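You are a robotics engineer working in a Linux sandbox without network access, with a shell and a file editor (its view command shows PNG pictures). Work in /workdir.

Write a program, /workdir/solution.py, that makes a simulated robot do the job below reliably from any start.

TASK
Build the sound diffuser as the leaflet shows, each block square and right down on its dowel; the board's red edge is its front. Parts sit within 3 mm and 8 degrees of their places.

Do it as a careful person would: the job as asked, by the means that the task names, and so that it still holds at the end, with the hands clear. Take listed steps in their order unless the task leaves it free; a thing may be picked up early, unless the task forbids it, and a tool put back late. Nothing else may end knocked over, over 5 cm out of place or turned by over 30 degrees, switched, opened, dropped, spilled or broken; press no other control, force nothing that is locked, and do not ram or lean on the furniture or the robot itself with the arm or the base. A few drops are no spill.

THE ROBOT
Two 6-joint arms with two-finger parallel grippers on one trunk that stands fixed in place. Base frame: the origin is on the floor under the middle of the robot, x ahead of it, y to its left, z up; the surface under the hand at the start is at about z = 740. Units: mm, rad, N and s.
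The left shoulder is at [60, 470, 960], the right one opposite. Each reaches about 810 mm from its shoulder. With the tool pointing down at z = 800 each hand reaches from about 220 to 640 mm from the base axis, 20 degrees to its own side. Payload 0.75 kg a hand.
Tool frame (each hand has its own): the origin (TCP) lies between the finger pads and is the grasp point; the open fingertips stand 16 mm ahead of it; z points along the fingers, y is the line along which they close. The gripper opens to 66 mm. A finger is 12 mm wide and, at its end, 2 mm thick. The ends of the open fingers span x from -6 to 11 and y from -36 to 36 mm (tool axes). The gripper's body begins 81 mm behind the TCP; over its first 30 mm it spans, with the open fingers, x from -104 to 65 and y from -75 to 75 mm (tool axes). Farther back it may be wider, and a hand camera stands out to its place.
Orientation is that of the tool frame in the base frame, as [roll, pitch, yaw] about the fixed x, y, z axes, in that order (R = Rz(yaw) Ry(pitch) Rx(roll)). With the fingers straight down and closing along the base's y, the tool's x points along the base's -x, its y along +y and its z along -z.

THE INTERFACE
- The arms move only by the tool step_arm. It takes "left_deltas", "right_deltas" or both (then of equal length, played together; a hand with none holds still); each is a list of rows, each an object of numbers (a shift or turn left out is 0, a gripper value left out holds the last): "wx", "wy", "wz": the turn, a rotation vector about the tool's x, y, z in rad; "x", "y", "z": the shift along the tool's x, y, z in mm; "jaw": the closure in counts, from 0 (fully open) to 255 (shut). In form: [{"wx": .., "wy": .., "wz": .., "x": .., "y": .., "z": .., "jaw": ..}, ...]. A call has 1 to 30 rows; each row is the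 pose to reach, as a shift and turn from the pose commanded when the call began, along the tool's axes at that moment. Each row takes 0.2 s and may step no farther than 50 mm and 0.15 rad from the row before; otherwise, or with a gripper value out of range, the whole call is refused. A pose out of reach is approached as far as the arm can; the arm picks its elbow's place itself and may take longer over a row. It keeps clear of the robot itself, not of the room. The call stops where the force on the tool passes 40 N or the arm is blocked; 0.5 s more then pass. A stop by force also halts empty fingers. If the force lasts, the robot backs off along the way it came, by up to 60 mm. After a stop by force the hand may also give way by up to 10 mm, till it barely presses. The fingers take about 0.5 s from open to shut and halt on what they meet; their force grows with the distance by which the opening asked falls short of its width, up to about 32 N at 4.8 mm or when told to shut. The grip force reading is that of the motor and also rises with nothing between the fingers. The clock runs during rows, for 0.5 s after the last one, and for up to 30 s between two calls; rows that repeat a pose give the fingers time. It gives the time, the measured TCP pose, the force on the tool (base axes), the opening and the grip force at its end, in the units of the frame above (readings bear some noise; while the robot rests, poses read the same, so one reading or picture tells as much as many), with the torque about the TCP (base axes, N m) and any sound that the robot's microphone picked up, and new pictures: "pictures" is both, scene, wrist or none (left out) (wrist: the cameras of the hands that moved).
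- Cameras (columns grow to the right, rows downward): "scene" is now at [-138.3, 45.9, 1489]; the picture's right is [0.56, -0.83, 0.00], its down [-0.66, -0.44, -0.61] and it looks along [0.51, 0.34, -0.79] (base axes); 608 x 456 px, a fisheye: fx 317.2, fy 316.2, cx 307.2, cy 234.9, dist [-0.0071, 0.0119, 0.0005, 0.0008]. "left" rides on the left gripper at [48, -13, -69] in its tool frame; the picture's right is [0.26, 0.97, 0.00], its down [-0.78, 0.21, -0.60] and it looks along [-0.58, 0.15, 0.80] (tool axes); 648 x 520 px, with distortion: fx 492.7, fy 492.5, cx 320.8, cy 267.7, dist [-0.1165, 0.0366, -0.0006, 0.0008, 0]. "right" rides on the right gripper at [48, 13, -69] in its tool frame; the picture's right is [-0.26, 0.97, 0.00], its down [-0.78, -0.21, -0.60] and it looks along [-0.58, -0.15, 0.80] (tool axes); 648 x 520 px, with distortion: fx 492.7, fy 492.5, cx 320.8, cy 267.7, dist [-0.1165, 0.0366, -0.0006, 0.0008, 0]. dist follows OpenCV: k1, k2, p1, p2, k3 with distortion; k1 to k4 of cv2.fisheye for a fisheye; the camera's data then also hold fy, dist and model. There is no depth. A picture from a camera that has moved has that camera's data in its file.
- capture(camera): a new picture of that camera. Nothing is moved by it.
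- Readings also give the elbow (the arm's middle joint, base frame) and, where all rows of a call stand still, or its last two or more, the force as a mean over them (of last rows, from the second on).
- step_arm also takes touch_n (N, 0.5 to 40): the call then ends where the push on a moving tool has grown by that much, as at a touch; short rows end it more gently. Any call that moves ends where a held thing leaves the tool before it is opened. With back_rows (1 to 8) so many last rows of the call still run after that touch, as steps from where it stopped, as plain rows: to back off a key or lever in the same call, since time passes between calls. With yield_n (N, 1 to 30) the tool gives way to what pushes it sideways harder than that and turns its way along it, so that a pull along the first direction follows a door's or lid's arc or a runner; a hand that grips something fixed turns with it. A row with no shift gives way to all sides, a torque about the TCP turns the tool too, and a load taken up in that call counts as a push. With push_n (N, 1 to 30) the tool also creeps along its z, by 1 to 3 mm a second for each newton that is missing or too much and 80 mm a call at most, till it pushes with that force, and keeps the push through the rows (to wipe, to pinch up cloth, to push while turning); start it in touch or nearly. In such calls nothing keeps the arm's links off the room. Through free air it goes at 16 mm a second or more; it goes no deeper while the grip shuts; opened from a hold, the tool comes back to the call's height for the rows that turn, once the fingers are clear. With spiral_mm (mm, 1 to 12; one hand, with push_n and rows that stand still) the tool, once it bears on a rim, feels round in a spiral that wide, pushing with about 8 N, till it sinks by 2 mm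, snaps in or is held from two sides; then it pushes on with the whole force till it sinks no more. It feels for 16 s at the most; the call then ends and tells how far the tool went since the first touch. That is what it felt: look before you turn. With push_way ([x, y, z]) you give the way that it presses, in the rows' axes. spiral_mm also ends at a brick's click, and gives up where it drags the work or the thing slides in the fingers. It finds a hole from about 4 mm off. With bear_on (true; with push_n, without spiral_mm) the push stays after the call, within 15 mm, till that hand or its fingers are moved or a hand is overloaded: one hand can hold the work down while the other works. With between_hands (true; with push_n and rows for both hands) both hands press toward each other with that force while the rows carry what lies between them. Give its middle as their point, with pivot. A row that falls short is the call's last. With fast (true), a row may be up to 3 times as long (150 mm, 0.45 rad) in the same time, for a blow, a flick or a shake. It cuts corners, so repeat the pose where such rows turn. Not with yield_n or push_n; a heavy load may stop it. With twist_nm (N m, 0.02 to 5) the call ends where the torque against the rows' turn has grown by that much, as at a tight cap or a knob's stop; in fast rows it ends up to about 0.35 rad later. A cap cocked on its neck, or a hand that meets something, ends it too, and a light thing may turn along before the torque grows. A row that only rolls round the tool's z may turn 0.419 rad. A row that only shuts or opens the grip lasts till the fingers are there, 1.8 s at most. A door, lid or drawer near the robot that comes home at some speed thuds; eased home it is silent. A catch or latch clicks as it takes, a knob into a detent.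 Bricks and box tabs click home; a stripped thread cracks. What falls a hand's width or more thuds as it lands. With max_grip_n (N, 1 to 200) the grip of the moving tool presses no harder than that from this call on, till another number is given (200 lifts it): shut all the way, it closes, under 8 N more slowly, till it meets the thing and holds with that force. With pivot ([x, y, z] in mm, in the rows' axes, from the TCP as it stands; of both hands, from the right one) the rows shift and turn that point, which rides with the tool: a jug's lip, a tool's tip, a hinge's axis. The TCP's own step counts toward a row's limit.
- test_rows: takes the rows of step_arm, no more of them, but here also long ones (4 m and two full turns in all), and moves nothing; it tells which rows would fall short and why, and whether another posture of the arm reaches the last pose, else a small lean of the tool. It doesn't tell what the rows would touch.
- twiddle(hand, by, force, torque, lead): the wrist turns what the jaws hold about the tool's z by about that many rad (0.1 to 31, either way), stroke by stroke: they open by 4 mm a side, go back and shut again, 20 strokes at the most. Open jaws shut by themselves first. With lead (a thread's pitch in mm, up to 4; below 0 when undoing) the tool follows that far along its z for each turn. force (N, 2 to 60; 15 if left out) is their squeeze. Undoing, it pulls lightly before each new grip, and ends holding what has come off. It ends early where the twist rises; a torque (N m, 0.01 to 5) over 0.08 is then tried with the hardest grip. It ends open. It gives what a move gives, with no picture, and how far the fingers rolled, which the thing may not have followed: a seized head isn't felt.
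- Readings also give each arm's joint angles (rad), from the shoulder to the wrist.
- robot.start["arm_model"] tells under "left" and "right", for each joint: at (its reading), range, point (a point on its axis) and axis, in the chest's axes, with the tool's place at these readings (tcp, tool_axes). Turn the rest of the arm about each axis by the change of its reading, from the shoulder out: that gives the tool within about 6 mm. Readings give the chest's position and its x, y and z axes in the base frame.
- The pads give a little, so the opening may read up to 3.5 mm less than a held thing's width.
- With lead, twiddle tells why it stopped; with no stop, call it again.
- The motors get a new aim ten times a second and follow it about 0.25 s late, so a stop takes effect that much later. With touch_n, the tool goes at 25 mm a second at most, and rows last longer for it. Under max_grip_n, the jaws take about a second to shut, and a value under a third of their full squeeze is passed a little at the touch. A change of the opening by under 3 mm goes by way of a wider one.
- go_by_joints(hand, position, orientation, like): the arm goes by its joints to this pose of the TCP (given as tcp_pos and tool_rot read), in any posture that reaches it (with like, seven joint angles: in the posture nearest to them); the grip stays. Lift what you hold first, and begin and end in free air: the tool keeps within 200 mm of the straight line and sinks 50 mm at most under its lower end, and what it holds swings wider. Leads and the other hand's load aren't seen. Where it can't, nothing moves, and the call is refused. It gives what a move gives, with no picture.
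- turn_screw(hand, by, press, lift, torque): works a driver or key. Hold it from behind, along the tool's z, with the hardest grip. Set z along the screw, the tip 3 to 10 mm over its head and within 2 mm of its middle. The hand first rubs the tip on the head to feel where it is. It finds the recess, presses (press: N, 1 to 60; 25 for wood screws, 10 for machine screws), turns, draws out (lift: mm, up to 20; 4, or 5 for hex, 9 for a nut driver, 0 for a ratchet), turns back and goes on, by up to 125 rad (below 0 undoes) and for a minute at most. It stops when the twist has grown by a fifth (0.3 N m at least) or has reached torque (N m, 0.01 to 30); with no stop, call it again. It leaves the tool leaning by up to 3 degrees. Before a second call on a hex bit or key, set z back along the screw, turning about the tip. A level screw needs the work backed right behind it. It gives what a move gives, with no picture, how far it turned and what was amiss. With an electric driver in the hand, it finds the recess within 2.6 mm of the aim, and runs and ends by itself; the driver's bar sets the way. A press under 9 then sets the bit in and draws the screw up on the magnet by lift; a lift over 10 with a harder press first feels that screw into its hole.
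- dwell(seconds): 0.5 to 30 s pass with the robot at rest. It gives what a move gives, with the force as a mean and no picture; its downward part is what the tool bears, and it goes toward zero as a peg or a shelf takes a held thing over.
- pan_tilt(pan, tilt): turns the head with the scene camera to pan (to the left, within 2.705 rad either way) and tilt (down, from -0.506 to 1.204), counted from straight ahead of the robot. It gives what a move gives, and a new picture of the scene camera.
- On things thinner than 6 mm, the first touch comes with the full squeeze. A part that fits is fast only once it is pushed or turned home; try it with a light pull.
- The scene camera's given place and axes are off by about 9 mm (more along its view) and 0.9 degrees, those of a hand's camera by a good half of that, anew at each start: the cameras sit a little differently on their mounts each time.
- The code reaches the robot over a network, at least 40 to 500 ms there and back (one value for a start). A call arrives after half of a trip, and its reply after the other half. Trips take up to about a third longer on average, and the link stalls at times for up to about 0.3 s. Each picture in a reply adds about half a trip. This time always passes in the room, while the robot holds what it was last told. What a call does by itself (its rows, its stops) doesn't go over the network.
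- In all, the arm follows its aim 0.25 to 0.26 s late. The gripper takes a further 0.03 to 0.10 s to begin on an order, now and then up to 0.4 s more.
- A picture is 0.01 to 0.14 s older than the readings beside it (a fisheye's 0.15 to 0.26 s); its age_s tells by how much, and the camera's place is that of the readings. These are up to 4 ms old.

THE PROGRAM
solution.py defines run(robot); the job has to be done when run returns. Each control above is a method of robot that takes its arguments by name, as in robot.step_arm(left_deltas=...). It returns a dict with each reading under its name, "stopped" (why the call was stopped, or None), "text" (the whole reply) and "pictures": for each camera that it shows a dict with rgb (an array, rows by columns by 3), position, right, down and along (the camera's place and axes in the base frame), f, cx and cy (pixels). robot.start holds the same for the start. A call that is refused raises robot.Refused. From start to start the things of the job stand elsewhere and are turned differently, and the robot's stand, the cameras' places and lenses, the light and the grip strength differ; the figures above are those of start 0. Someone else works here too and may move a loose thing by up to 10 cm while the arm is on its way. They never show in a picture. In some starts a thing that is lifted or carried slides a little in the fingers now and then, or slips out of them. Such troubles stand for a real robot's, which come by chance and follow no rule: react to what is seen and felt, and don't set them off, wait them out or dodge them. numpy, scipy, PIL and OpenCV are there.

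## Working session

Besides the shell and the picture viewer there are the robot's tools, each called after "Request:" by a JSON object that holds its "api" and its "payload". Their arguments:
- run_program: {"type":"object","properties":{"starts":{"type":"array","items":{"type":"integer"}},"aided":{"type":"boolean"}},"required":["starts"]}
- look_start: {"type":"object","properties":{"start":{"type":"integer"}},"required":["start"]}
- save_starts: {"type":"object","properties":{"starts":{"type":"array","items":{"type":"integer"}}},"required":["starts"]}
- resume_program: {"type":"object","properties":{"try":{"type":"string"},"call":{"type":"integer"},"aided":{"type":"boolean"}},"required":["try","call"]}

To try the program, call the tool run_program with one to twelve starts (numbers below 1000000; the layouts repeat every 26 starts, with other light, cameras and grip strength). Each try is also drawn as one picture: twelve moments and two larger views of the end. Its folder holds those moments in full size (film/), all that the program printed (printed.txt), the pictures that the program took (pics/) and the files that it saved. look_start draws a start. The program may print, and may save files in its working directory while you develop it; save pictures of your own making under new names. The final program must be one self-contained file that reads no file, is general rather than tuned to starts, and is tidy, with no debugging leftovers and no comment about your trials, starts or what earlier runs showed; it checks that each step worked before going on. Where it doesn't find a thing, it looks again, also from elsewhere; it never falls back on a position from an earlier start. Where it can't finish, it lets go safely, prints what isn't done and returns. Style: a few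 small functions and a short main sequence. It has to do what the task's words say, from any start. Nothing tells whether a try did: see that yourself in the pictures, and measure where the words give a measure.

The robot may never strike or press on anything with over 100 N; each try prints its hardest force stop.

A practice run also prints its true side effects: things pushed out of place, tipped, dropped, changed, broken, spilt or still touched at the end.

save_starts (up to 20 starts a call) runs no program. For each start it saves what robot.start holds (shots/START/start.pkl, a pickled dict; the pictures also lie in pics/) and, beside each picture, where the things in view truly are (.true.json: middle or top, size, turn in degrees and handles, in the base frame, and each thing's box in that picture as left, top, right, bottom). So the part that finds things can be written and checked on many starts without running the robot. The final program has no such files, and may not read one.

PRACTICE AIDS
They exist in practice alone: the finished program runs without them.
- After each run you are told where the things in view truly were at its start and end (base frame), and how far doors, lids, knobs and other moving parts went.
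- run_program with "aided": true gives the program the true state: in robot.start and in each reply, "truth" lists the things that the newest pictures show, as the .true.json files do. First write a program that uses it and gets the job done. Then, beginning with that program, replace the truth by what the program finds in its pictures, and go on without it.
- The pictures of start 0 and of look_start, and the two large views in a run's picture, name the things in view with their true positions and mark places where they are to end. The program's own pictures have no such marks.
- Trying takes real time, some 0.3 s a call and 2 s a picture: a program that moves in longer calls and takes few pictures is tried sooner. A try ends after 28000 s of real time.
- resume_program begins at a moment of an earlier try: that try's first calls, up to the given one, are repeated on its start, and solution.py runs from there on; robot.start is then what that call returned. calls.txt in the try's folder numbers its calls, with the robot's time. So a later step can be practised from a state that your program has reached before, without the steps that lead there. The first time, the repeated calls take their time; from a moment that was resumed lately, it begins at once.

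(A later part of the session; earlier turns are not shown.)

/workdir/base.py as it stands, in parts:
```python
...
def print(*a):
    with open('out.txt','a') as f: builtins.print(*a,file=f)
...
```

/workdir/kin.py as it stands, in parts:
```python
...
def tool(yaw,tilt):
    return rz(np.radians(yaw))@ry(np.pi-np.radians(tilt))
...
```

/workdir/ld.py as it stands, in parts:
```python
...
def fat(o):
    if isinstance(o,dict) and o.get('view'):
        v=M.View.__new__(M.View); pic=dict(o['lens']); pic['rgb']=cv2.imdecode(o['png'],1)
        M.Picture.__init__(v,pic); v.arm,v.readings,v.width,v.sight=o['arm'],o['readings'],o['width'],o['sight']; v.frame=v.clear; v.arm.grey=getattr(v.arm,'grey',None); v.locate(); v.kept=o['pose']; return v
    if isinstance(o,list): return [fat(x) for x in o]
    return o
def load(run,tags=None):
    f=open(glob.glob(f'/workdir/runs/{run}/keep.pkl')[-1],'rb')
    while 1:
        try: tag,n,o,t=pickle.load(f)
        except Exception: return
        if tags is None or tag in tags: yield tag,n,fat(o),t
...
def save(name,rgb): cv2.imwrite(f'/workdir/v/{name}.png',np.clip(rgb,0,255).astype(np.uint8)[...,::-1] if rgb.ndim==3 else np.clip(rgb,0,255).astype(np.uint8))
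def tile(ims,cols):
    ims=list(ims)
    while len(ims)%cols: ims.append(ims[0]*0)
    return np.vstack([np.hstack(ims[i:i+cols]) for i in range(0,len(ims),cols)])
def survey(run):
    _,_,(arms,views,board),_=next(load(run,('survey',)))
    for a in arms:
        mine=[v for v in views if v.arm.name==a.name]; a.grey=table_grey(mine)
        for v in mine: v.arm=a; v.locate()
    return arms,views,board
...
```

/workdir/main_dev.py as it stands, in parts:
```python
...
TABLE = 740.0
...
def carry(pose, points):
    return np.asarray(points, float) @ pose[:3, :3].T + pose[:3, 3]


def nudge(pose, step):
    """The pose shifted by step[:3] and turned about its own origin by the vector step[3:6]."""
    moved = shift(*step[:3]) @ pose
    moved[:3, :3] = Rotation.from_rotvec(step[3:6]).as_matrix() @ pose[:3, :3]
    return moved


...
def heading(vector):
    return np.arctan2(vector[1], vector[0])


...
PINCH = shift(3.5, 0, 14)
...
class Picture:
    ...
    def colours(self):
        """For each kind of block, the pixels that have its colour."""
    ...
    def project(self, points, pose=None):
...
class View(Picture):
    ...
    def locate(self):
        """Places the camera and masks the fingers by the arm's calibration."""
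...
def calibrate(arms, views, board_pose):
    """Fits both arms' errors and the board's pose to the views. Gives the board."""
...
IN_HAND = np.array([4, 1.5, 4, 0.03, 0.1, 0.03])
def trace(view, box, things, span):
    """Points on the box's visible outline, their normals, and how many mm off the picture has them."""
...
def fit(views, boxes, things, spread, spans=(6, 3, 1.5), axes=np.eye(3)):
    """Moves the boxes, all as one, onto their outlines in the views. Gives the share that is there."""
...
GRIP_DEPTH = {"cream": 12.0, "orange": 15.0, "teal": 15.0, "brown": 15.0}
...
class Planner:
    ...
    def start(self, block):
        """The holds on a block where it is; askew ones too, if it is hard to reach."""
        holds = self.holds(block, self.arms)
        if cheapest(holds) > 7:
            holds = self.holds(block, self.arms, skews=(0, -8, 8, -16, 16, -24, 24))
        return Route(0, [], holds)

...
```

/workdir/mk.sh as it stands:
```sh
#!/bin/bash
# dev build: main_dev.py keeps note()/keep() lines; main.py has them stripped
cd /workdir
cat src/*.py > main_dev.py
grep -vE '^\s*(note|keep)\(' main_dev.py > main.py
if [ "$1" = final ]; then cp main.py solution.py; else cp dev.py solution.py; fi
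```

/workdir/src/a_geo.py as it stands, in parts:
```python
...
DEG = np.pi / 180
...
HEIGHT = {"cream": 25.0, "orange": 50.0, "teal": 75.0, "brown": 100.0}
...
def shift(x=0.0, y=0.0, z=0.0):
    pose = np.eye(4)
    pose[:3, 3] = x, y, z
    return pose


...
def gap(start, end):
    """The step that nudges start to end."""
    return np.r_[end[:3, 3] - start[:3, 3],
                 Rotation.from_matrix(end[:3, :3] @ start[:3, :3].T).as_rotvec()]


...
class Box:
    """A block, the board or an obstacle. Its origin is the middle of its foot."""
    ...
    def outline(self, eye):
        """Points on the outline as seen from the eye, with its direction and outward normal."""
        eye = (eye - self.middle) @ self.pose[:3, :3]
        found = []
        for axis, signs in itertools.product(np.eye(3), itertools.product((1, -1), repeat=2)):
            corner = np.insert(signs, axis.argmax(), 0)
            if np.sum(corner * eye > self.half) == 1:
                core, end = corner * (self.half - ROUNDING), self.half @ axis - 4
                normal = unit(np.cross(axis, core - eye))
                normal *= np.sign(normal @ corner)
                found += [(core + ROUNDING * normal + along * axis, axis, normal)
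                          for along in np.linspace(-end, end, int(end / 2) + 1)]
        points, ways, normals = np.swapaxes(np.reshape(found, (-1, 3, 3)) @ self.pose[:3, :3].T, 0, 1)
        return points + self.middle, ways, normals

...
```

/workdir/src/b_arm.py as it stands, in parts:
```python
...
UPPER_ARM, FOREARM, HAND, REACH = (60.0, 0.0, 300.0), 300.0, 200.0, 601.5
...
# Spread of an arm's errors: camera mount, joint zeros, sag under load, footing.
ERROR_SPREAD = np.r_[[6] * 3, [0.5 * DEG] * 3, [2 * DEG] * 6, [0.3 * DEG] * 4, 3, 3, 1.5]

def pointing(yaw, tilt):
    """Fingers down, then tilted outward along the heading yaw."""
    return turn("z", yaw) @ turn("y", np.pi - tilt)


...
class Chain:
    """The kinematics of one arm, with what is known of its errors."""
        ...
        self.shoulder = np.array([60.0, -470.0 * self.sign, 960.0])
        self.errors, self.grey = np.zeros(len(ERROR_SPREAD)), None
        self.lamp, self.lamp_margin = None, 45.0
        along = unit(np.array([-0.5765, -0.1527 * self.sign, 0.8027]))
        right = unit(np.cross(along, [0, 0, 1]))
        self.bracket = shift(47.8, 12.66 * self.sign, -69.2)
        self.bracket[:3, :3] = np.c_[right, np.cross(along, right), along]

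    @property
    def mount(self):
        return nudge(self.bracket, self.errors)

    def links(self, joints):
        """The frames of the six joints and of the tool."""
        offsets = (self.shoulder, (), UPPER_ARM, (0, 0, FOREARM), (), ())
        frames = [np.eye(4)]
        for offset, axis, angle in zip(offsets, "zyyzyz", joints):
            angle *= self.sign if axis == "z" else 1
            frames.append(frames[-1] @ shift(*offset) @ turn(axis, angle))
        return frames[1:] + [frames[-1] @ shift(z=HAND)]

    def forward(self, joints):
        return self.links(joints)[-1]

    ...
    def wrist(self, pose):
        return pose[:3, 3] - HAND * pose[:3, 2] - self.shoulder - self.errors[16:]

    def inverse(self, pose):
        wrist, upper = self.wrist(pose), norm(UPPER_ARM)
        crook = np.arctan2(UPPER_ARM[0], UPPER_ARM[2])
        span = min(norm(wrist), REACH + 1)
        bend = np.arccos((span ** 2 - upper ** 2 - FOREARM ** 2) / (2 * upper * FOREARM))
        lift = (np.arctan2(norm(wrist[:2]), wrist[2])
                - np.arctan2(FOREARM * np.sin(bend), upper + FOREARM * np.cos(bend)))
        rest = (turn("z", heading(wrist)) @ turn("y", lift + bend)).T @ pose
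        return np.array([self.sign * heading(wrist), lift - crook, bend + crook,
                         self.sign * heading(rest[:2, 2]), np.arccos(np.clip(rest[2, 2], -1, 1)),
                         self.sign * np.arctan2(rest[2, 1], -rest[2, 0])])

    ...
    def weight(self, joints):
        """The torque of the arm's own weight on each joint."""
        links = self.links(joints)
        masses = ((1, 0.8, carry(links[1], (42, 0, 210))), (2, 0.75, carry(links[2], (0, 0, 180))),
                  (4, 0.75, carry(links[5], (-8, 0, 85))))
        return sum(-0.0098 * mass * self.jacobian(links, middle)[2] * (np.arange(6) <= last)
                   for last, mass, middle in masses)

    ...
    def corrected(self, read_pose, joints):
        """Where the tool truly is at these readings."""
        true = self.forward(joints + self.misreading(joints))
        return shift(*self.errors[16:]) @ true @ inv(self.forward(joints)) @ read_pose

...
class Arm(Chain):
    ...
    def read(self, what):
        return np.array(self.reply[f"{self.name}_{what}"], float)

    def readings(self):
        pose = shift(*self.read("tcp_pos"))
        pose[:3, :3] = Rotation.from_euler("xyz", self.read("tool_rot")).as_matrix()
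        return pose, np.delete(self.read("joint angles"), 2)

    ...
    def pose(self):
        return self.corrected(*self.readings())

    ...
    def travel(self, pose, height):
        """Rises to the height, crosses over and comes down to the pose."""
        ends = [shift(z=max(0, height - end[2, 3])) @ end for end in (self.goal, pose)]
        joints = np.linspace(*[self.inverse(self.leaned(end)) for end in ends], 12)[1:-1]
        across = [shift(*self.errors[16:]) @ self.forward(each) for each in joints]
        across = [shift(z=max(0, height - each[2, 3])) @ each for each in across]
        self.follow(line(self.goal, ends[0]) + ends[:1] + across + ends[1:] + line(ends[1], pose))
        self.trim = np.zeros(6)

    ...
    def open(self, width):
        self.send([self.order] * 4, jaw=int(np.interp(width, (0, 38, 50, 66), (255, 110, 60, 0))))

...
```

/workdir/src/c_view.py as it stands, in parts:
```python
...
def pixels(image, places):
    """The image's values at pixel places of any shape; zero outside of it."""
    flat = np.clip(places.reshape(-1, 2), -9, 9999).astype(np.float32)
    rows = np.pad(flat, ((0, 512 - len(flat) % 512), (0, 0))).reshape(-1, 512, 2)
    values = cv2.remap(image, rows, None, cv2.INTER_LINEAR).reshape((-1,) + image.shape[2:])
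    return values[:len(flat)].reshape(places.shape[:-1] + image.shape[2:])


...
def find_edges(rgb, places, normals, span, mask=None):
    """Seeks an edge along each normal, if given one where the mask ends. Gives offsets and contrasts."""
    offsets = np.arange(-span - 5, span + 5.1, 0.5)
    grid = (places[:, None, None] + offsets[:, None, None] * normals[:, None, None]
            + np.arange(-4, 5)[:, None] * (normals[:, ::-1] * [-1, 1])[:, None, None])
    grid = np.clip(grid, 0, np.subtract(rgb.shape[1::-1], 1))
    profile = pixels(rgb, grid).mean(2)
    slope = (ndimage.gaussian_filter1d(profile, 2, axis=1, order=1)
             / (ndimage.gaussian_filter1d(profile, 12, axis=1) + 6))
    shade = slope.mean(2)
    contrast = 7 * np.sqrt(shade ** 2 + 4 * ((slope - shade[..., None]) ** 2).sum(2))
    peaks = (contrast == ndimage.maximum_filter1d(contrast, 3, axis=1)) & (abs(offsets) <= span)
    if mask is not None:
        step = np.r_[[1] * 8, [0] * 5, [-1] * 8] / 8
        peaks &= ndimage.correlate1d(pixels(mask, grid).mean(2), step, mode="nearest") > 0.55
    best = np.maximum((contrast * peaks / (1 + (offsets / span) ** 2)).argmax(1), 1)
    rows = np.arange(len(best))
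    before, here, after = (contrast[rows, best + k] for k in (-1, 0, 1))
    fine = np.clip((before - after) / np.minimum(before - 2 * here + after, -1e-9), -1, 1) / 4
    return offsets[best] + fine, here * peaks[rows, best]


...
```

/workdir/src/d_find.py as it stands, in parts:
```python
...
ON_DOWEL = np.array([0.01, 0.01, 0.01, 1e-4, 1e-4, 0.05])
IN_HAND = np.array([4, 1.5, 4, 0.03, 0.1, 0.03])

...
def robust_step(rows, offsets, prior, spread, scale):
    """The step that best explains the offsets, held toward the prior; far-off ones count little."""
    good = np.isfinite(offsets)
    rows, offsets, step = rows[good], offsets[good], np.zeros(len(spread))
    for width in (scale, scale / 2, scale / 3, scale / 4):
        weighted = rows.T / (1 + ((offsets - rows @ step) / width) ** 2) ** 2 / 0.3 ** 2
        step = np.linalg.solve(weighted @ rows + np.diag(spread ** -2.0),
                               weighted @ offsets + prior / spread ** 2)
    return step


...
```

View /workdir/v/a.png

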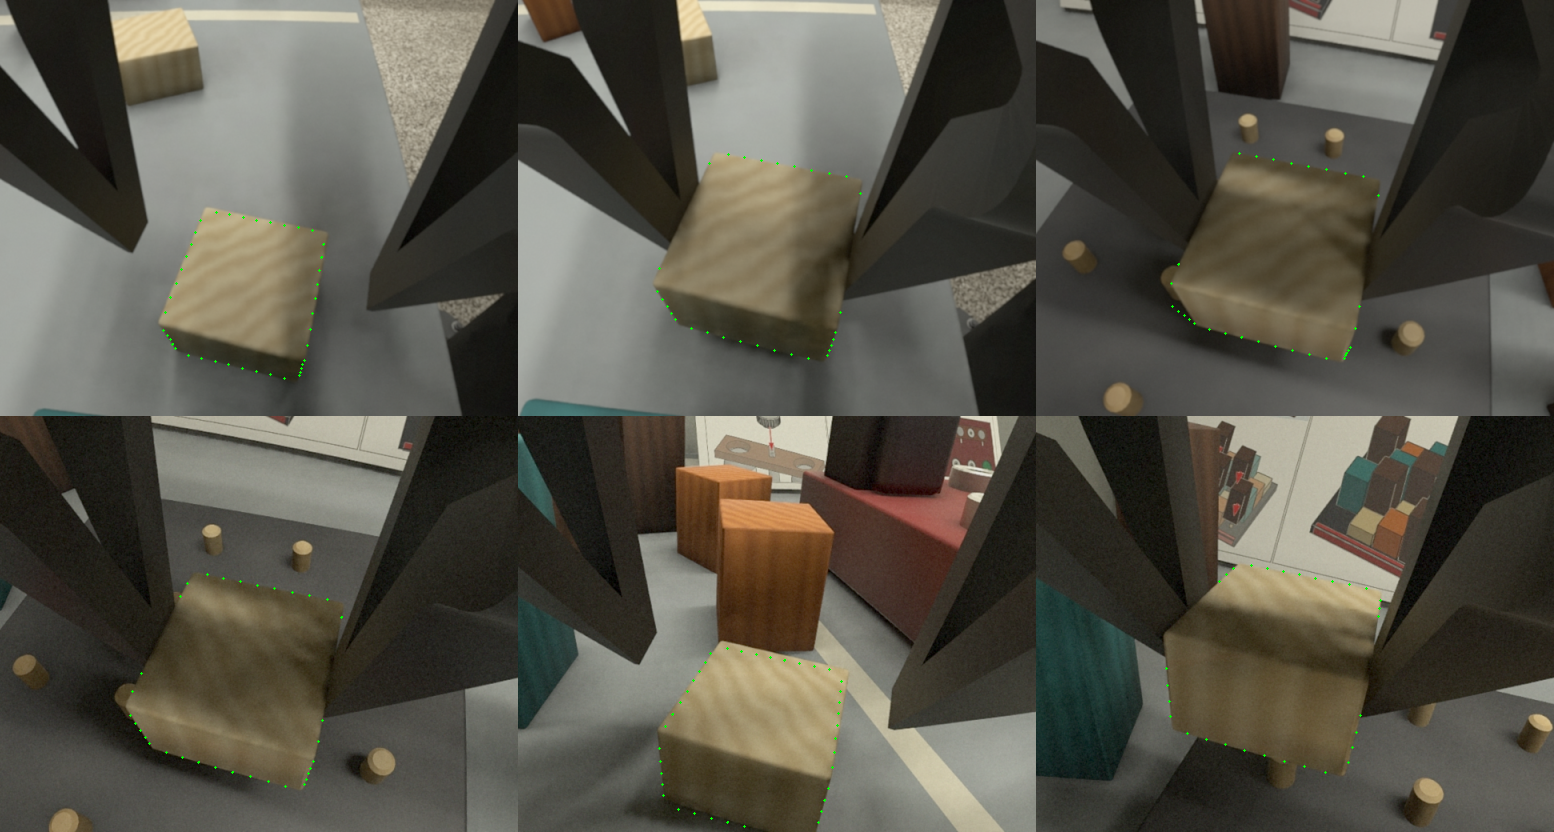

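```bash
cd /workdir && python3 - <<'EOF'
s=open('src/a_geo.py').read()
s=s.replace('''        found = []
        for axis, signs''','''        found, spacing = [], min(norm(eye) / 50, 4)
        for axis, signs''').replace("self.half @ axis - 4\n","self.half @ axis - 2 - spacing / 2\n").replace("int(end / 2) + 1)]","int(2 * end / spacing) + 1)]")
open('src/a_geo.py','w').write(s)
EOF
./mk.sh; cat > t1.py <<'EOF'
from ld import *
for s in (3,5,10):
    for tag,n,o,t in load(f'016_start{s}',('load',)):
        v,b=o; tool=v.arm.corrected(*v.readings); v.clear=v.frame
        g=inv(tool)@b.pose; slant=round(np.arcsin(-g[0,2])/DEG/6)*6
        nom=PINCH@inv(pointing(0,slant*DEG))@shift(z=GRIP_DEPTH[b.kind]-HEIGHT[b.kind])
        r=[]
        for sp in (IN_HAND,np.array([4,.2,4,.004,.1,.004])):
            c=Box(b.kind,tool@nom); sh=fit([v],[c],[],sp,(6,3,1.5,1),tool[:3,:3]); r+=[round(sh,2),gap(nom,inv(tool)@c.pose)/np.repeat([1,DEG],3)]
        print(s,n,b.kind,slant,*r)
print([x for x in t if 'block' in x['name']][0])
EOF
python3 t1.py
```

```text
3 158 cream 0 0.8 [-0.83  0.13 -1.88  0.3  -0.24 -0.26] 0.8 [-0.83  0.15 -1.9   0.11 -0.38 -0.14]
3 163 cream -6 0.63 [ 0.47  0.32 -3.59  0.19 -2.69 -0.63] 0.63 [ 0.42  0.19 -3.56  0.13 -2.79 -0.16]
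3 171 cream 0 0.73 [-0.72  0.13 -2.07  0.15 -0.24 -0.43] 0.72 [-0.71  0.09 -2.11  0.09 -0.39 -0.18]
3 177 cream 0 0.58 [-0.59  0.12 -2.    0.14  0.24 -0.45] 0.57 [-0.69  0.08 -2.02  0.09 -0.5  -0.16]
3 185 cream -6 0.56 [ 0.5   0.25 -2.79  0.14  0.31 -0.53] 0.56 [ 0.49  0.07 -1.78  0.1   4.49 -0.14]
5 166 cream 0 0.79 [ 0.23  0.15 -1.22 -0.05 -0.28 -0.12] 0.79 [ 0.23  0.12 -1.24  0.01 -0.35 -0.04]
5 170 cream -6 0.59 [ 1.55  0.09 -1.11  0.09  5.37 -0.2 ] 0.59 [ 1.37  0.08 -1.09  0.06  3.74 -0.1 ]
5 178 cream 0 0.67 [ 0.11  0.17 -1.54 -0.25 -0.96 -0.26] 0.67 [ 0.11  0.09 -1.56 -0.01 -1.08 -0.08]
5 207 cream 0 0.71 [-1.59  0.07 -3.48  0.36  0.03  0.02] 0.71 [-1.59  0.14 -3.49  0.08  0.02 -0.02]
5 211 cream -12 0.5 [ 0.63  0.15 -4.65  0.87  1.1   0.12] 0.48 [ 0.62  0.16 -4.7   0.06  0.88 -0.06]
5 219 cream -6 0.65 [-0.85  0.04 -3.89  0.3   3.03  0.04] 0.65 [-0.85  0.1  -3.87  0.07  3.06 -0.02]
5 227 cream -6 0.59 [ 0.11  0.25 -4.59 -0.65  6.   -0.03] 0.56 [ 0.16  0.07 -4.71 -0.1   5.95  0.12]
5 256 cream 6 0.65 [ 0.41  0.18  0.7  -0.16  0.02 -0.15] 0.65 [ 0.4   0.12  0.7  -0.   -0.09 -0.05]
5 260 cream 6 0.65 [ 0.5   0.17  0.69 -0.21  0.38 -0.3 ] 0.64 [ 0.48  0.1   0.68 -0.01  0.2  -0.12]
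5 291 teal -6 0.92 [-0.4   0.17  0.73 -0.05  0.15  0.19] 0.92 [-0.41  0.16  0.75 -0.03  0.17  0.1 ]
5 296 teal -6 0.89 [-0.41  0.19  0.8  -0.07  0.11  0.2 ] 0.89 [-0.42  0.18  0.82 -0.05  0.12  0.11]
5 304 teal -6 0.89 [-0.42  0.2   0.79 -0.07  0.11  0.18] 0.89 [-0.42  0.19  0.81 -0.05  0.12  0.1 ]
5 312 teal -6 0.89 [-0.43  0.16  0.78 -0.04  0.09  0.18] 0.89 [-0.44  0.16  0.8  -0.03  0.1   0.1 ]
5 320 teal -6 0.89 [-0.45  0.13  0.77 -0.01  0.07  0.18] 0.89 [-0.46  0.13  0.78 -0.01  0.08  0.1 ]
10 167 cream 0 0.7 [-0.55  0.24 -2.33 -0.11 -0.22 -0.23] 0.69 [-0.56  0.17 -2.36  0.02 -0.41 -0.07]
10 171 cream 0 0.53 [ -0.31   0.64  -0.69  -0.61 -12.29  -0.63] 0.5 [ -0.4    0.35  -0.67   0.01 -12.56  -0.03]
10 201 cream 6 0.7 [ 0.99  0.22 -0.77 -0.1   0.46  0.04] 0.7 [ 1.    0.18 -0.79 -0.01  0.42  0.04]
10 205 cream 6 0.52 [ 1.03  0.2  -0.69 -0.13  0.67 -0.08] 0.52 [ 1.03  0.14 -0.71 -0.    0.57 -0.  ]
10 236 cream 24 0.52 [-3.32  0.07 -3.29  0.51 -0.2   0.01] 0.53 [-3.38  0.17 -3.21  0.09 -0.37  0.  ]
10 240 cream 24 0.65 [-3.23  0.09 -3.31  0.35 -0.01 -0.09] 0.64 [-3.24  0.15 -3.29  0.09 -0.05 -0.06]
10 270 cream -6 0.77 [ 0.64  0.33  0.14 -0.5   0.01  0.2 ] 0.77 [ 0.65  0.2   0.14 -0.09  0.05  0.16]
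10 274 cream -6 0.82 [ 0.68  0.34  0.14 -0.52  0.05  0.24] 0.83 [ 0.7   0.21  0.12 -0.12  0.14  0.2 ]
10 296 cream 36 0.66 [-0.48  0.3  -0.86 -0.59  0.29 -0.06] 0.67 [-0.44  0.17 -0.97 -0.11  0.35 -0.03]
10 301 cream 36 0.59 [-0.24  0.26 -0.9  -0.42  0.45  0.02] 0.6 [-0.19  0.15 -0.97 -0.05  0.56  0.01]
10 309 cream 36 0.56 [-0.27  0.31 -0.87 -0.56  0.38  0.01] 0.56 [-0.19  0.14 -1.02 -0.07  0.54  0.06]
10 316 cream 36 0.55 [-0.26  0.32 -0.85 -0.58  0.3   0.02] 0.57 [-0.2   0.16 -0.97 -0.09  0.44  0.03]
10 323 cream 36 0.57 [-0.26  0.3  -0.88 -0.5   0.36  0.05] 0.56 [-0.21  0.15 -0.97 -0.05  0.49  0.05]
{'name': 'short cream block', 'centre': [463.0, 141.0, 770.0], 'size': [38.0, 38.0, 25.0], 'yaw': -88.0, 'tilt': 0, 'foot_top_z': [758.0, 783.0]}
```

```bash
cd /workdir && cat >> ld.py <<'EOF'
def dtrace(v,boxes,things,span=2,sc=1,mask=False):
    im=255*(v.rgb/255)**.7
    if mask: im[...,2]+=70*v.colours[boxes[0].kind]
    im=np.ascontiguousarray(cv2.resize(im,None,fx=sc,fy=sc,interpolation=cv2.INTER_AREA))
    for b in boxes:
        P,N,O=trace(v,b,things,span); g=np.isfinite(O)
        for u,ok,o in zip(v.project(P+np.where(g,O,0)[:,None]*N),g,O): cv2.circle(im,tuple((((u+.5)*sc-.5)*16).round().astype(int)),20,((0,255,0) if abs(o)<.6 else (255,255,0)) if ok else (255,0,0),-1,cv2.LINE_AA,4)
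    return np.ascontiguousarray(im[::-1,::-1])
EOF
cat > t2.py <<'EOF'
from ld import *
ims=[]
for s,ns in ((3,(158,171)),(10,(205,301))):
    for tag,n,o,t in load(f'016_start{s}',('load',)):
        if n in ns: o[0].clear=o[0].frame; ims.append(dtrace(o[0],[o[1]],[],2,.7,True))
save('a',tile(ims,2))
EOF
python3 t2.py
```

```text
(no output)
```

View /workdir/v/a.png

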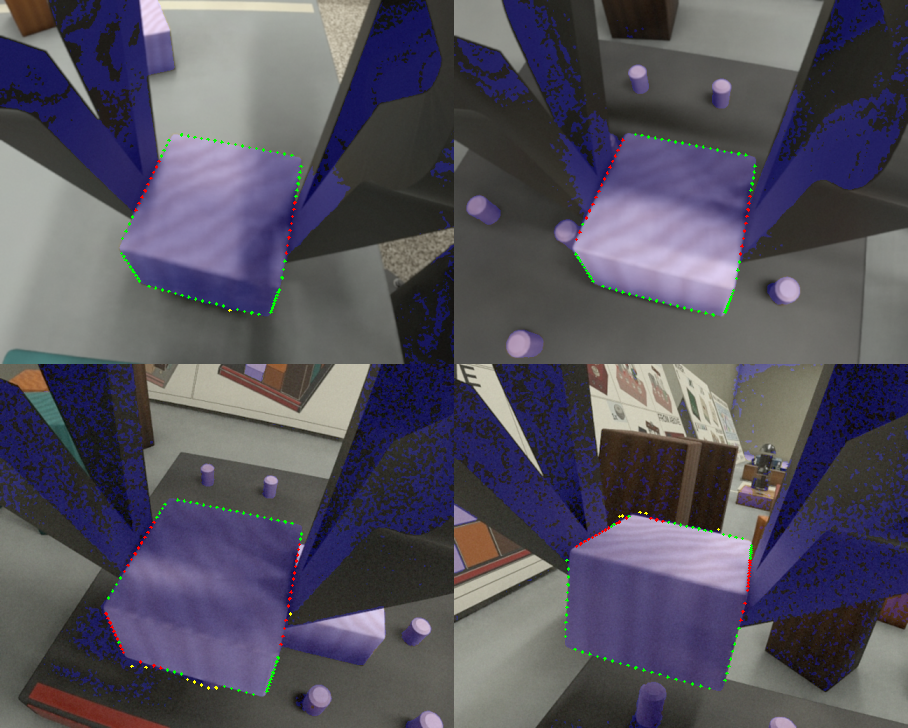

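```bash
cd /workdir && python3 - <<'EOF'
s=open('src/c_view.py').read()
s=s.replace('''        step = np.r_[[1] * 8, [0] * 5, [-1] * 8] / 8
        peaks &= ndimage.correlate1d(pixels(mask, grid).mean(2), step, mode="nearest") > 0.55
''','''        window = np.r_[[1] * 8, [0] * 13] / 8
        inside, outside = (ndimage.correlate1d(pixels(mask, grid).mean(2), each, mode="nearest")
                           for each in (window, window[::-1]))
        peaks &= inside - outside * (contrast < 0.25) > 0.55
''')
open('src/c_view.py','w').write(s)
s=open('src/d_find.py').read()
s=s.replace("** 2) ** 2 / 0.3 ** 2","** 2) ** 2 / (1.2 * width) ** 2")
s=s.replace("IN_HAND = np.array([4, 1.5, 4, 0.03, 0.1, 0.03])","IN_HAND = np.array([3, 0.3, 3, 0.005, 0.04, 0.005])")
open('src/d_find.py','w').write(s)
EOF
./mk.sh; cat > t1.py <<'EOF'
from ld import *
for s in (3,5,10):
    last=-99
    for tag,n,o,t in load(f'016_start{s}',('load',)):
        v,b=o; tool=v.arm.corrected(*v.readings); v.clear=v.frame
        g=inv(tool)@b.pose
        if n>last+15: slant=round(np.arcsin(-g[0,2])/DEG/6)*6
        last=n
        nom=PINCH@inv(pointing(0,slant*DEG))@shift(z=GRIP_DEPTH[b.kind]-HEIGHT[b.kind])
        r=[]
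        for sp in ((6,3,1.5,1),(3,2,1,.6)):
            c=Box(b.kind,tool@nom); sh=fit([v],[c],[],IN_HAND,sp,tool[:3,:3]); r+=[round(sh,2),(gap(nom,inv(tool)@c.pose)/np.repeat([1,DEG],3))[::2]]
        print(s,n,b.kind,slant,*r)
EOF
python3 t1.py
```

```text
3 158 cream 0 0.99 [-0.82 -1.91 -0.28] 0.99 [-0.82 -1.9  -0.23]
3 163 cream 0 0.95 [-0.67 -2.01 -0.18] 0.94 [-0.67 -1.99 -0.07]
3 171 cream 0 0.99 [-0.71 -2.09 -0.29] 0.98 [-0.71 -2.08 -0.23]
3 177 cream 0 0.98 [-0.57 -2.03  0.24] 0.95 [-0.56 -2.02  0.32]
3 185 cream 0 0.98 [-0.57 -1.99  0.25] 0.97 [-0.57 -1.98  0.34]
5 166 cream 0 0.97 [ 0.24 -1.25 -0.3 ] 0.97 [ 0.24 -1.25 -0.28]
5 170 cream 0 0.99 [ 0.28 -1.23 -0.09] 0.98 [ 0.29 -1.23 -0.04]
5 178 cream 0 0.97 [ 0.13 -1.54 -0.9 ] 0.97 [ 0.12 -1.54 -0.89]
5 207 cream 0 0.97 [-1.6  -3.48 -0.01] 0.97 [-1.6  -3.48  0.  ]
5 211 cream 0 0.95 [-1.59 -3.47  0.38] 0.95 [-1.58 -3.47  0.43]
5 219 cream 0 0.98 [-2.16 -3.94 -2.53] 0.98 [-2.18 -3.94 -2.7 ]
5 227 cream 0 0.99 [-0.99 -4.91  1.24] 0.99 [-0.99 -4.9   1.3 ]
5 256 cream 6 0.97 [ 0.43  0.69 -0.01] 0.96 [0.43 0.7  0.02]
5 260 cream 6 1.0 [0.5  0.69 0.31] 0.98 [0.5  0.69 0.37]
5 291 teal -6 1.0 [-0.41  0.75  0.17] 1.0 [-0.41  0.74  0.16]
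5 296 teal -6 1.0 [-0.42  0.81  0.12] 1.0 [-0.42  0.8   0.11]
5 304 teal -6 1.0 [-0.42  0.8   0.11] 1.0 [-0.42  0.79  0.11]
5 312 teal -6 1.0 [-0.43  0.8   0.11] 1.0 [-0.43  0.79  0.1 ]
5 320 teal -6 1.0 [-0.46  0.78  0.08] 1.0 [-0.46  0.77  0.08]
10 167 cream 0 1.0 [-0.52 -2.37 -0.24] 1.0 [-0.52 -2.36 -0.19]
10 171 cream 0 0.97 [-0.42  2.66  0.22] 0.96 [-0.42  2.67  0.28]
10 201 cream 6 0.99 [ 0.96 -0.74  0.32] 0.99 [ 0.96 -0.73  0.32]
10 205 cream 6 0.99 [ 1.01 -0.7   0.53] 1.0 [ 1.01 -0.69  0.56]
10 236 cream 24 1.0 [-3.31 -3.3  -0.33] 1.0 [-3.31 -3.31 -0.32]
10 240 cream 24 0.98 [-3.23 -3.28 -0.11] 0.44 [-0.52  2.42 -0.95]
10 270 cream -6 0.99 [0.65 0.13 0.07] 0.99 [0.65 0.13 0.04]
10 274 cream -6 1.0 [0.69 0.13 0.12] 0.98 [0.69 0.13 0.08]
10 296 cream 36 1.0 [-0.42 -0.98  0.39] 1.0 [-0.43 -0.95  0.37]
10 301 cream 36 1.0 [-0.22 -1.    0.46] 1.0 [-0.23 -0.97  0.43]
10 309 cream 36 1.0 [-0.21 -1.    0.48] 1.0 [-0.23 -0.97  0.46]
10 316 cream 36 1.0 [-0.2  -1.    0.42] 1.0 [-0.21 -0.97  0.4 ]
10 323 cream 36 0.99 [-0.21 -1.    0.45] 0.97 [-0.22 -0.97  0.43]
```

```bash
cd /workdir && grep -vE 'candidate|settle' runs/016_start10/out.txt | cut -c1-130 | awk '/^\[28[0-9]/{p=1} p' | head -24; echo;  grep -vE 'candidate|settle' runs/016_start5/out.txt | cut -c1-140 | awk '/^\[27[0-9]/{p=1} p' | head -17; grep calibrated runs/016*/out.txt | cut -c30-400; cat > t3.py <<'EOF'
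from ld import *
for s in (3,5,10):
    L=[o for tag,n,o,t in load(f'016_start{s}',('lag',))]
    for name in ('left','right'):
        c=Chain(name); R=[o for o in L if o[0]==name and not o[5]]
        W=np.array([c.weight(o[1]) for o in R]); way=np.array([o[2] for o in R]); lag=np.array([o[4]-o[3] for o in R])*1000
        out=[]
        for j in range(6):
            g=abs(way[:,j])>.99; A=np.c_[W[g,j],-way[g,j]]
            x=least_squares(lambda x:A@x-lag[g,j],np.zeros(2),loss='soft_l1',f_scale=3).x; r=A@x-lag[g,j]
            out.append(f'{x[0]:.1f} {x[1]:.1f} (+{r[way[g,j]>0].std():.1f} -{r[way[g,j]<0].std():.1f})')
        print(s,name,len(R),' | '.join(out))
EOF
python3 t3.py
```

```text
[281 623s] MOVE cream left [(array([374.,  54., 752.]), 36, 4.4, 60.0), (array([590.,  72., 770.]), 36, 7.2, 60.0)] True
[285 633s]   pre 1.0 [-0.22 -0.46  0.05]
[291 646s]   hover 0.76 [1.43 2.06 2.47]
[292 648s]   down [ 0.16 -0.5   0.73]
[293 649s]   width 37.1
[296 652s]   load 0.81 37.1 [-0.48  0.28 -0.86 -0.55  0.26 -0.02]
[301 665s]   load 0.74 37.1 [0.22 0.01 0.   0.05 0.18 0.02]
[301 665s]   board 1.0 [ 0.74 -0.94  0.04]
[304 670s]   lower 13 [-0.98 -0.48  0.51] [ 2.8 -0.3  1.8]
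[305 671s]   lower 6 [ 0.11 -1.45  4.22] [1.6 0.6 3.8]
[306 672s]   lower 0 [ 2.18 -3.09 10.61] [-0.2  1.5  7. ]
[309 675s]   load 0.79 37.1 [-0.04  0.08  0.05 -0.19 -0.12 -0.09]
[309 675s]   board 0.68 [-0.01  0.13 -0.01]
[311 678s]   lower 13 [-1.81  0.21 -1.16] [-6.4  4.2  3.9]
[312 678s]   lower 6 [ 0.86 -2.01  5.12] [ 2.  -0.1  4.4]
[313 680s]   lower 0 [ 2.82 -4.73 10.65] [ 2.2 -0.3  8.1]
[316 682s]   load 0.75 37.1 [ 0.   -0.03  0.01  0.08 -0.09  0.1 ]
[316 682s]   board 0.67 [-0.02  0.31 -0.01]
[319 687s]   lower 13 [-0.23 -0.3   0.6 ] [-0.4  1.4  1.9]
[320 688s]   lower 6 [ 0.27 -1.34  5.97] [-10.5   7.9   6.6]
[323 691s]   load 0.86 37.1 [ 0.01 -0.01 -0.04  0.02  0.05  0.04]
[323 691s]   board 0.67 [-0.01  0.19 -0.01]
[327 697s]   lower 13 [ 0.91 -1.12  2.75] [ 1.9 -1.   0.6]
[328 698s]   lower 6 [ 0.32 -1.18  6.01] [-9.9  6.5  6.4]

[275 599s]   board 1.0 [ 0.58 -0.82 -0.02]
[275 599s]   seated 0.93 0.6
[275 599s] MOVE teal left [(array([437., 322., 778.]), 6, 2.7, 60.0), (array([326., -18., 778.]), 6, 1.7, 60.0)] False
[279 612s]   pre 1.0 [-0.29  0.53 -0.27]
[286 627s]   hover 1.0 [-0.43  0.03 -0.63]
[287 628s]   down [ 0.57  0.34 -0.1 ]
[288 630s]   width 36.9
[291 632s]   load 1.0 36.9 [-0.4   0.17  0.74 -0.05  0.16  0.19]
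[296 646s]   load 1.0 36.9 [-0.01  0.02  0.05 -0.03 -0.06  0.04]
[298 648s]   lower 13 [-0.57 -0.85  2.33] [ 1.4 -1.7  1.4]
[299 649s]   lower 6 [-0.6  -0.71  1.96] [ 1.1 -1.5  1.6]
[300 650s]   lower 0 [-0.96 -0.46  2.48] [-0.9  0.   5.9]
[301 652s]   press [-1.09 -0.74  2.37] [-4.4 10.2  9.2]
[304 654s]   load 1.0 36.9 [-0.01  0.01  0.   -0.   -0.   -0.01]
[306 657s]   lower 13 [-0.71 -2.1   1.92] [ 1.  -1.4  1.8]
[307 658s]   lower 6 [-0.96 -2.    2.05] [ 0.8 -1.4  1.2]
[308 659s]   lower 0 [-1.18 -1.67  2.57] [ 2.2 -2.4  6.3]
 345s] calibrated 23 42 19 [0.78 0.79 0.83 0.93 0.98 0.52] 0.14 [-0.5 -0.4  0.5 -0.3 -0.5 -1.1 -0.7 -0.   0.5  0.8  0.7  0.8  0.  -0.6 -0.7 -0.2  0.1 -0.2  0.7  0.5 -0.2  0.6 -0.8 -1.1  0.8  0.5  0.2 -0.  -0.6 -0.3  0.4  0.  -0.7  0.2  0.1 -0.1  0.1  0.  -0.3  0.4  0.1] [525.9  128.69 749.  ] -86.09437976558219
351s] calibrated 21 40 16 [1.19 0.99 1.44 1.17 1.38 0.7 ] 0.09 [-0.1 -0.3 -0.5  0.1  0.1  0.6  0.3 -0.1  0.4 -1.1 -0.3 -0.8  0.1 -0.6 -0.2  0.3 -0.  -1.   0.2 -0.5  0.  -0.8 -0.5  0.1  0.5  0.2  0.   0.1 -1.2  0.3  0.5 -0.  -0.1  0.3  0.3  0.   1.1  0.7 -0.1 -0.1 -0.2] [513.76 135.21 749.  ] -90.50731122081713
350s] calibrated 21 42 19 [0.8  1.14 1.15 1.23 1.37 0.66] 0.09 [-0.   0.1  0.5 -1.1  0.5 -1.   0.2  0.1  0.5 -0.4 -0.8 -0.2 -0.1 -0.8 -1.3 -0.4 -0.1 -0.2  0.9  0.3  0.2 -0.6  0.4 -0.5  0.4 -0.4 -0.1  0.1  0.2  0.4 -0.4  0.   0.2 -0.   0.2  0.1  0.2  0.4 -0.1 -0.2 -0.1] [386.79 169.96 749.  ] -6.3467656092268205
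3 left 24 0.0 3.0 (+1.6 -2.1) | 3.5 19.4 (+4.6 -3.1) | 1.0 3.9 (+4.4 -5.6) | 14.9 2.0 (+3.6 -8.3) | 4.3 2.3 (+4.1 -4.4) | 0.0 1.5 (+7.5 -4.3)
3 right 43 0.0 0.6 (+1.1 -1.6) | 2.3 7.1 (+2.6 -13.7) | 2.7 1.4 (+6.6 -6.0) | 17.0 0.9 (+2.7 -1.5) | 5.2 -2.4 (+4.7 -4.8) | 0.0 2.3 (+2.4 -4.3)
5 left 46 0.0 1.7 (+1.9 -2.2) | 3.3 17.8 (+4.0 -2.7) | 1.2 6.1 (+3.6 -5.8) | 10.4 1.7 (+2.2 -2.8) | 4.0 3.8 (+3.7 -3.8) | 0.0 3.2 (+3.0 -3.2)
5 right 57 0.0 -0.7 (+2.5 -3.0) | 2.9 10.4 (+5.3 -10.2) | 1.4 3.3 (+5.3 -9.3) | 26.4 -0.4 (+1.9 -4.2) | 15.2 1.3 (+4.8 -3.0) | 0.0 4.5 (+3.2 -3.4)
10 left 52 0.0 2.6 (+1.2 -1.0) | 3.7 19.2 (+4.0 -3.1) | 0.7 5.9 (+4.4 -7.5) | 9.3 2.1 (+2.9 -5.6) | 3.8 4.4 (+4.5 -3.6) | 0.0 2.4 (+5.8 -3.4)
10 right 60 0.0 1.3 (+1.3 -1.8) | 2.5 7.2 (+4.8 -10.3) | 0.6 0.7 (+3.0 -10.1) | 19.0 0.8 (+3.7 -2.1) | 14.1 -0.7 (+4.8 -3.1) | 0.0 1.8 (+3.9 -1.3)
```

```bash
cd /workdir && cat > t3.py <<'EOF'
from ld import *
ims=[]
for s in (3,5,10):
    seen=0
    for tag,n,o,t in load(f'016_start{s}',('pre','hover','over','after')):
        v=o[0]; tool=v.arm.corrected(*v.readings); tilt=round(np.arcsin(-tool[2,0])/DEG); r=round(norm((tool[:3,3]-v.arm.shoulder)[:2]))
        if tag=='pre': pre=o[1]; seen=0; continue
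        if tag=='hover':
            b=Box(pre.kind,pre.pose); sh=fit([v],[b],[p for p in o[2] if norm(p.middle-b.middle)>10],np.array([5,5,5,1e-4,1e-4,.1]),(6,3,1.5,1)); g=gap(pre.frame,b.frame)
        else:
            if tag=='over' and seen: continue
            seen=1; B=o[1][0]; p0=B.pose; on=[p for p in o[1][1:] if abs(p.pose[2,3]-758)<1]
            sh=fit([v],[B]+on,o[1],np.array([2,2,2,.004,.004,.01]),(3,1.5,1)); at=shift(*tool[:2,3],770) if tag=='over' else p0
            g=gap(at,B.pose@inv(p0)@at)
            if s==10 and tag=='over' and n>230: ims.append(dtrace(v,[B]+on,o[1],2,.7))
        print(s,n,tag,tilt,r,tool[:3,3].round(),round(sh,2),g/np.repeat([1,DEG],3))
save('a',tile(ims,2))
EOF
python3 t3.py
```

```text
3 153 hover 0 491 [301.  42. 792.] 1.0 [-0.68 -1.12  2.13 -0.   -0.    0.09]
3 163 over 0 562 [495. 114. 818.] 0.99 [-0.31 -0.13  0.28  0.29 -0.04  0.  ]
5 161 hover 0 503 [301.  28. 791.] 1.0 [-0.17 -0.67  1.73 -0.    0.    0.17]
5 170 over 0 475 [409. 147. 819.] 1.0 [ 0.12 -0.   -0.47  0.18 -0.01  0.04]
5 190 after -28 452 [393. 165. 970.] 0.99 [-0.01  0.03  0.43  0.16  0.06 -0.01]
5 202 hover 0 588 [332. -51. 788.] 1.0 [ 0.13 -0.01  2.68 -0.    0.    0.06]
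5 211 over 0 385 [330. 195. 815.] 1.0 [ 0.31  0.02 -0.23  0.18  0.29  0.04]
5 241 after -27 449 [388. 164. 971.] 1.0 [-0.01  0.03  0.41  0.11  0.07 -0.01]
5 251 hover 6 344 [366. 314. 790.] 1.0 [-1.57  0.43 -1.39  0.    0.   -0.14]
5 260 over 6 462 [449. 220. 819.] 0.92 [ 0.22  0.07 -0.44  0.03  0.02 -0.09]
5 275 after -28 450 [389. 163. 971.] 1.0 [ 0.01  0.02  0.5   0.08  0.05 -0.01]
5 286 hover -6 407 [437. 318. 837.] 1.0 [-0.34 -0.14 -1.06  0.    0.    0.06]
10 162 hover 0 551 [377.  20. 789.] 1.0 [-0.07 -0.01  1.42 -0.    0.   -0.07]
10 171 over 0 579 [512. 108. 816.] 1.0 [ 0.09 -0.06 -0.13  0.13  0.01  0.05]
10 186 after -28 575 [530. 139. 964.] 0.93 [-0.    0.03 -0.09  0.2  -0.01  0.01]
10 196 hover 6 382 [385. 269. 790.] 1.0 [-0.9   0.19 -0.45  0.    0.   -0.22]
10 205 over 7 523 [468. 143. 832.] 0.99 [ 0.01 -0.06  0.14  0.03  0.08 -0.  ]
10 219 after -28 576 [531. 137. 968.] 0.92 [ 0.   -0.01 -0.26  0.13  0.   -0.  ]
10 231 hover 24 652 [401. -86. 789.] 1.0 [ 0.24 -0.37  2.33 -0.   -0.   -0.01]
10 240 over 24 551 [536. 191. 813.] 1.0 [ 0.03  0.02  0.06  0.02  0.02 -0.17]
10 254 after -28 577 [531. 138. 970.] 0.97 [-0.02  0.03 -0.14  0.2   0.07 -0.  ]
10 265 hover -6 433 [474. 343. 790.] 1.0 [-0.83  0.09 -0.63  0.    0.   -0.1 ]
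10 291 hover 36 522 [370.  50. 790.] 1.0 [-0.33 -0.11  1.62  0.    0.    0.05]
10 301 over 36 659 [591.  78. 818.] 1.0 [ 0.1  -0.07  0.22 -0.01 -0.03  0.02]
```

View /workdir/v/a.png

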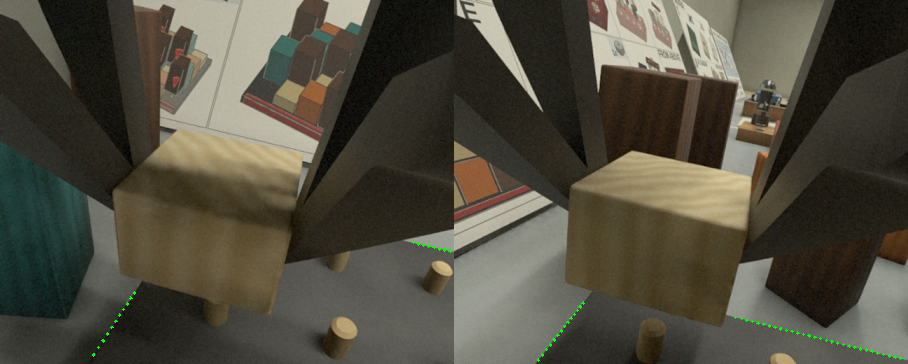

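```bash
cd /workdir && python3 - <<'EOF'
s=open('src/b_arm.py').read()
s=s.replace("[0.3 * DEG] * 4, 3, 3, 1.5]","[0.3 * DEG] * 4, 3, 3, 3, [0.5 * DEG] * 3]")
s=s.replace('''    def links(self, joints):''','''    @property
    def footing(self):
        return nudge(shift(*self.shoulder), self.errors[16:]) @ shift(*-self.shoulder)

    def links(self, joints):''')
s=s.replace("return shift(*self.errors[16:]) @ true @","return self.footing @ true @").replace("[shift(*self.errors[16:]) @ self.forward(each)","[self.footing @ self.forward(each)")
s=s.replace('''        return pose[:3, 3] - HAND * pose[:3, 2] - self.shoulder - self.errors[16:]
''','''        return carry(inv(self.footing) @ pose, (0, 0, -HAND)) - self.shoulder
''').replace('''lift + bend)).T @ pose''','''lift + bend)).T @ inv(self.footing) @ pose''')
open('src/b_arm.py','w').write(s)
s=open('ld.py').read()
s=s.replace("v.arm.grey=getattr(v.arm,'grey',None);","v.arm.grey=getattr(v.arm,'grey',None); v.arm.errors=np.r_[v.arm.errors,np.zeros(40)][:len(M.ERROR_SPREAD)];")
s=s.replace("        mine=[v for v in views if v.arm.name==a.name];","        a.errors=np.r_[a.errors,np.zeros(40)][:len(M.ERROR_SPREAD)]; mine=[v for v in views if v.arm.name==a.name];")
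open('ld.py','w').write(s)
EOF
./mk.sh; cat > t3.py <<'EOF'
from ld import *
M.note=lambda *a: print(*a[1:6])
for s in (3,5,10):
    arms,views,board=survey(f'016_start{s}')
    board=calibrate(arms,views,board.pose)
    for a in arms: print(a.name,a.errors[:3],a.errors[3:6]/DEG,a.errors[6:12]/DEG,a.errors[12:16]/DEG,a.errors[16:19],a.errors[19:]/DEG)
    out=[]
    for tag,n,o,t in load(f'016_start{s}',('hover',)):
        v=o[0]; old=v.pose; v.arm=arms[0]; v.locate(); b=Box(o[1].kind,o[1].pose); b.pose=nudge(b.pose,gap(b.pose,v.pose@inv(old)@b.pose)*[1,1,0,0,0,1])
        sh=fit([v],[b],[],np.array([5,5,5,1e-4,1e-4,.1]),(6,3,1.5,1)); out.append(b.pose[2,3]-TABLE)
    print(np.array(out),board.middle,heading(board.pose[:,0])/DEG)
EOF
python3 t3.py; python3 -c "
import pickle
L=pickle.load(open('/workdir/runs/016_start5/rec.pkl','rb'))
for i in (5,60,100,161,251): print(L[i][2]['chest position'],L[i][2]['chest axes'])"
```

```text
21 40 15 [0.64 0.66 0.26 0.66 0.97 0.62] 0.09
left [-0.36 -1.16 -3.29] [0.23 0.1  0.4 ] [ 0.76  0.54  0.31 -1.89 -0.58 -1.24] [ 0.01 -0.08  0.15  0.12] [-0.04 -2.08  1.57] [ 0.16 -0.59 -0.05]
right [-3.22  0.32 -5.01] [-0.21  0.07  0.28] [ 0.41 -0.07  0.14 -2.4   0.61  0.89] [-0.   -0.01  0.06  0.08] [0.04 2.08 1.08] [-0.    0.16  0.03]
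[0.72] [513.19 134.51 749.  ] -90.38324831280742
21 42 14 [0.63 0.59 0.51 0.82 0.59 0.55] 0.06
left [-0.25  1.23  3.03] [-0.31  0.33 -0.34] [ 0.69  0.46  0.73 -0.7  -1.75  0.1 ] [-0.01 -0.1   0.04  0.05] [-0.17  0.23  1.81] [ 0.07 -0.53 -0.04]
right [ 1.76  1.4  -3.66] [ 0.15 -0.25  0.19] [-0.54 -0.08  0.1   0.43  0.72 -0.74] [0.   0.07 0.06 0.1 ] [ 0.18 -0.23  0.6 ] [ 0.06 -0.11 -0.03]
[0.93 1.06 0.25 0.54] [385.39 169.91 749.  ] -6.266820056843119
23 42 20 [0.62 0.63 0.51 0.68 0.74 0.51] 0.12
left [-2.8  -2.52  2.87] [-0.08 -0.22 -0.49] [-1.15  0.39  0.46  1.71  1.26  1.7 ] [-0.01 -0.05 -0.09  0.02] [0.29 0.64 1.65] [-0.02 -0.4   0.07]
right [ 3.26 -1.36  3.86] [-0.48 -0.56  0.35] [ 1.01  0.42  0.07 -1.09 -0.6   1.  ] [ 0.02 -0.25  0.06  0.05] [-0.29 -0.64  0.09] [-0.09 -0.14  0.06]
[0.8  0.24 1.07 0.16 1.  ] [525.15 128.43 749.  ] -86.10632622235647Traceback (most recent call last):
  File "<string>", line 4, in <module>
    for i in (5,60,100,161,251): print(L[i][2]['chest position'],L[i][2]['chest axes'])
                                       ~~~~~~~^^^^^^^^^^^^^^^^^^
KeyError: 'chest position'
```

```bash
cd /workdir && cat > t4.py <<'EOF'
from ld import *
M.note=lambda *a: print(*a[1:6],end=' ')
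for r in ('011_start7','011_start12','011_start21','011_start3'):
    arms,views,board=survey(r)
    board=calibrate(arms,views,board.pose)
    print(*[(a.errors[18].round(1).item(),a.errors[19:]/DEG) for a in arms])
    for a in arms:
        G=np.array([gap(a.forward(v.readings[1]),v.readings[0]) for v in views if v.arm is a])/np.repeat([1,DEG],3); print('   ',G.mean(0),G.std(0))
st=pickle.load(open('shots/3/start.pkl','rb'))
for j in st['arm_model']['left']['joints'] if 'joints' in st['arm_model']['left'] else st['arm_model']['left'].items(): print(j)
EOF
python3 t4.py
```

```text
22 42 16 [0.72 0.51 0.51 0.74 0.8  0.54] 0.08 (1.1, array([ 0.06,  0.54, -0.02])) (2.1, array([-0.3 ,  0.03,  0.04]))
    [-0.34  0.3   0.37 -0.01  0.    0.05] [0.23 0.24 0.41 0.07 0.04 0.06]
    [-0.16 -0.39  0.51  0.03 -0.01 -0.05] [0.25 0.29 0.4  0.06 0.07 0.06]
23 42 19 [0.45 0.6  0.64 0.9  0.88 0.48] 0.09 (0.4, array([-0.16,  0.39,  0.07])) (1.0, array([ 0.11, -0.21,  0.01]))
    [-0.33  0.28  0.34 -0.01 -0.01  0.02] [0.3  0.34 0.36 0.07 0.08 0.05]
    [-0.26 -0.2   0.56  0.04  0.01 -0.04] [0.23 0.24 0.47 0.07 0.07 0.05]
21 42 19 [0.81 0.74 0.66 0.85 0.7  0.72] 0.11 (0.9, array([-0.  ,  0.29,  0.  ])) (0.3, array([0.08, 0.07, 0.03]))
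    [-0.39  0.29  0.3   0.01  0.01  0.04] [0.24 0.36 0.49 0.06 0.07 0.05]
    [-0.14 -0.39  0.38  0.02 -0.01 -0.04] [0.27 0.28 0.42 0.07 0.07 0.07]
21 40 17 [0.59 0.63 0.53 0.43 0.68 0.6 ] 0.09 (1.9, array([ 0.26, -0.58, -0.05])) (1.5, array([0.03, 0.11, 0.02]))
    [-0.33  0.21  0.41 -0.02 -0.02  0.02] [0.32 0.33 0.44 0.06 0.09 0.06]
    [-0.28 -0.3   0.47  0.02  0.02 -0.03] [0.31 0.36 0.29 0.07 0.06 0.06]
('at', [0.57439, -0.02251, 0.0, 1.60047, -0.00052, 1.57359, 0.57299])
('range', [[-3.05433, 3.05433], [-1.81514, 1.22173], [0.0, 0.0], [0.03491, 3.10669], [-3.05433, 3.05433], [-1.8326, 2.19911], [-3.05433, 3.05433]])
('point', [[60.0, 470.0, -48.0], [60.0, 470.0, 0.0], [60.0, 470.0, 0.0], [104.3, 441.3, 301.3], [272.2, 332.7, 299.9], [356.1, 278.3, 299.1], [355.3, 278.9, 194.4]])
('axis', [[0.0, 0.0, -1.0], [0.5433, 0.8395, 0.0], [0.0, 0.0, 0.0], [0.5433, 0.8395, 0.0], [-0.8395, 0.5433, 0.0071], [0.5433, 0.8395, 0.0005], [0.008, -0.0057, 1.0]])
('slides', [False, False, False, False, False, False, False])
('tcp', [354.6, 279.5, 99.4])
('tool_axes', [[-1.0, 0.0006, 0.0072], [0.0006, 1.0, 0.0057], [-0.0072, 0.0057, -1.0]])
```

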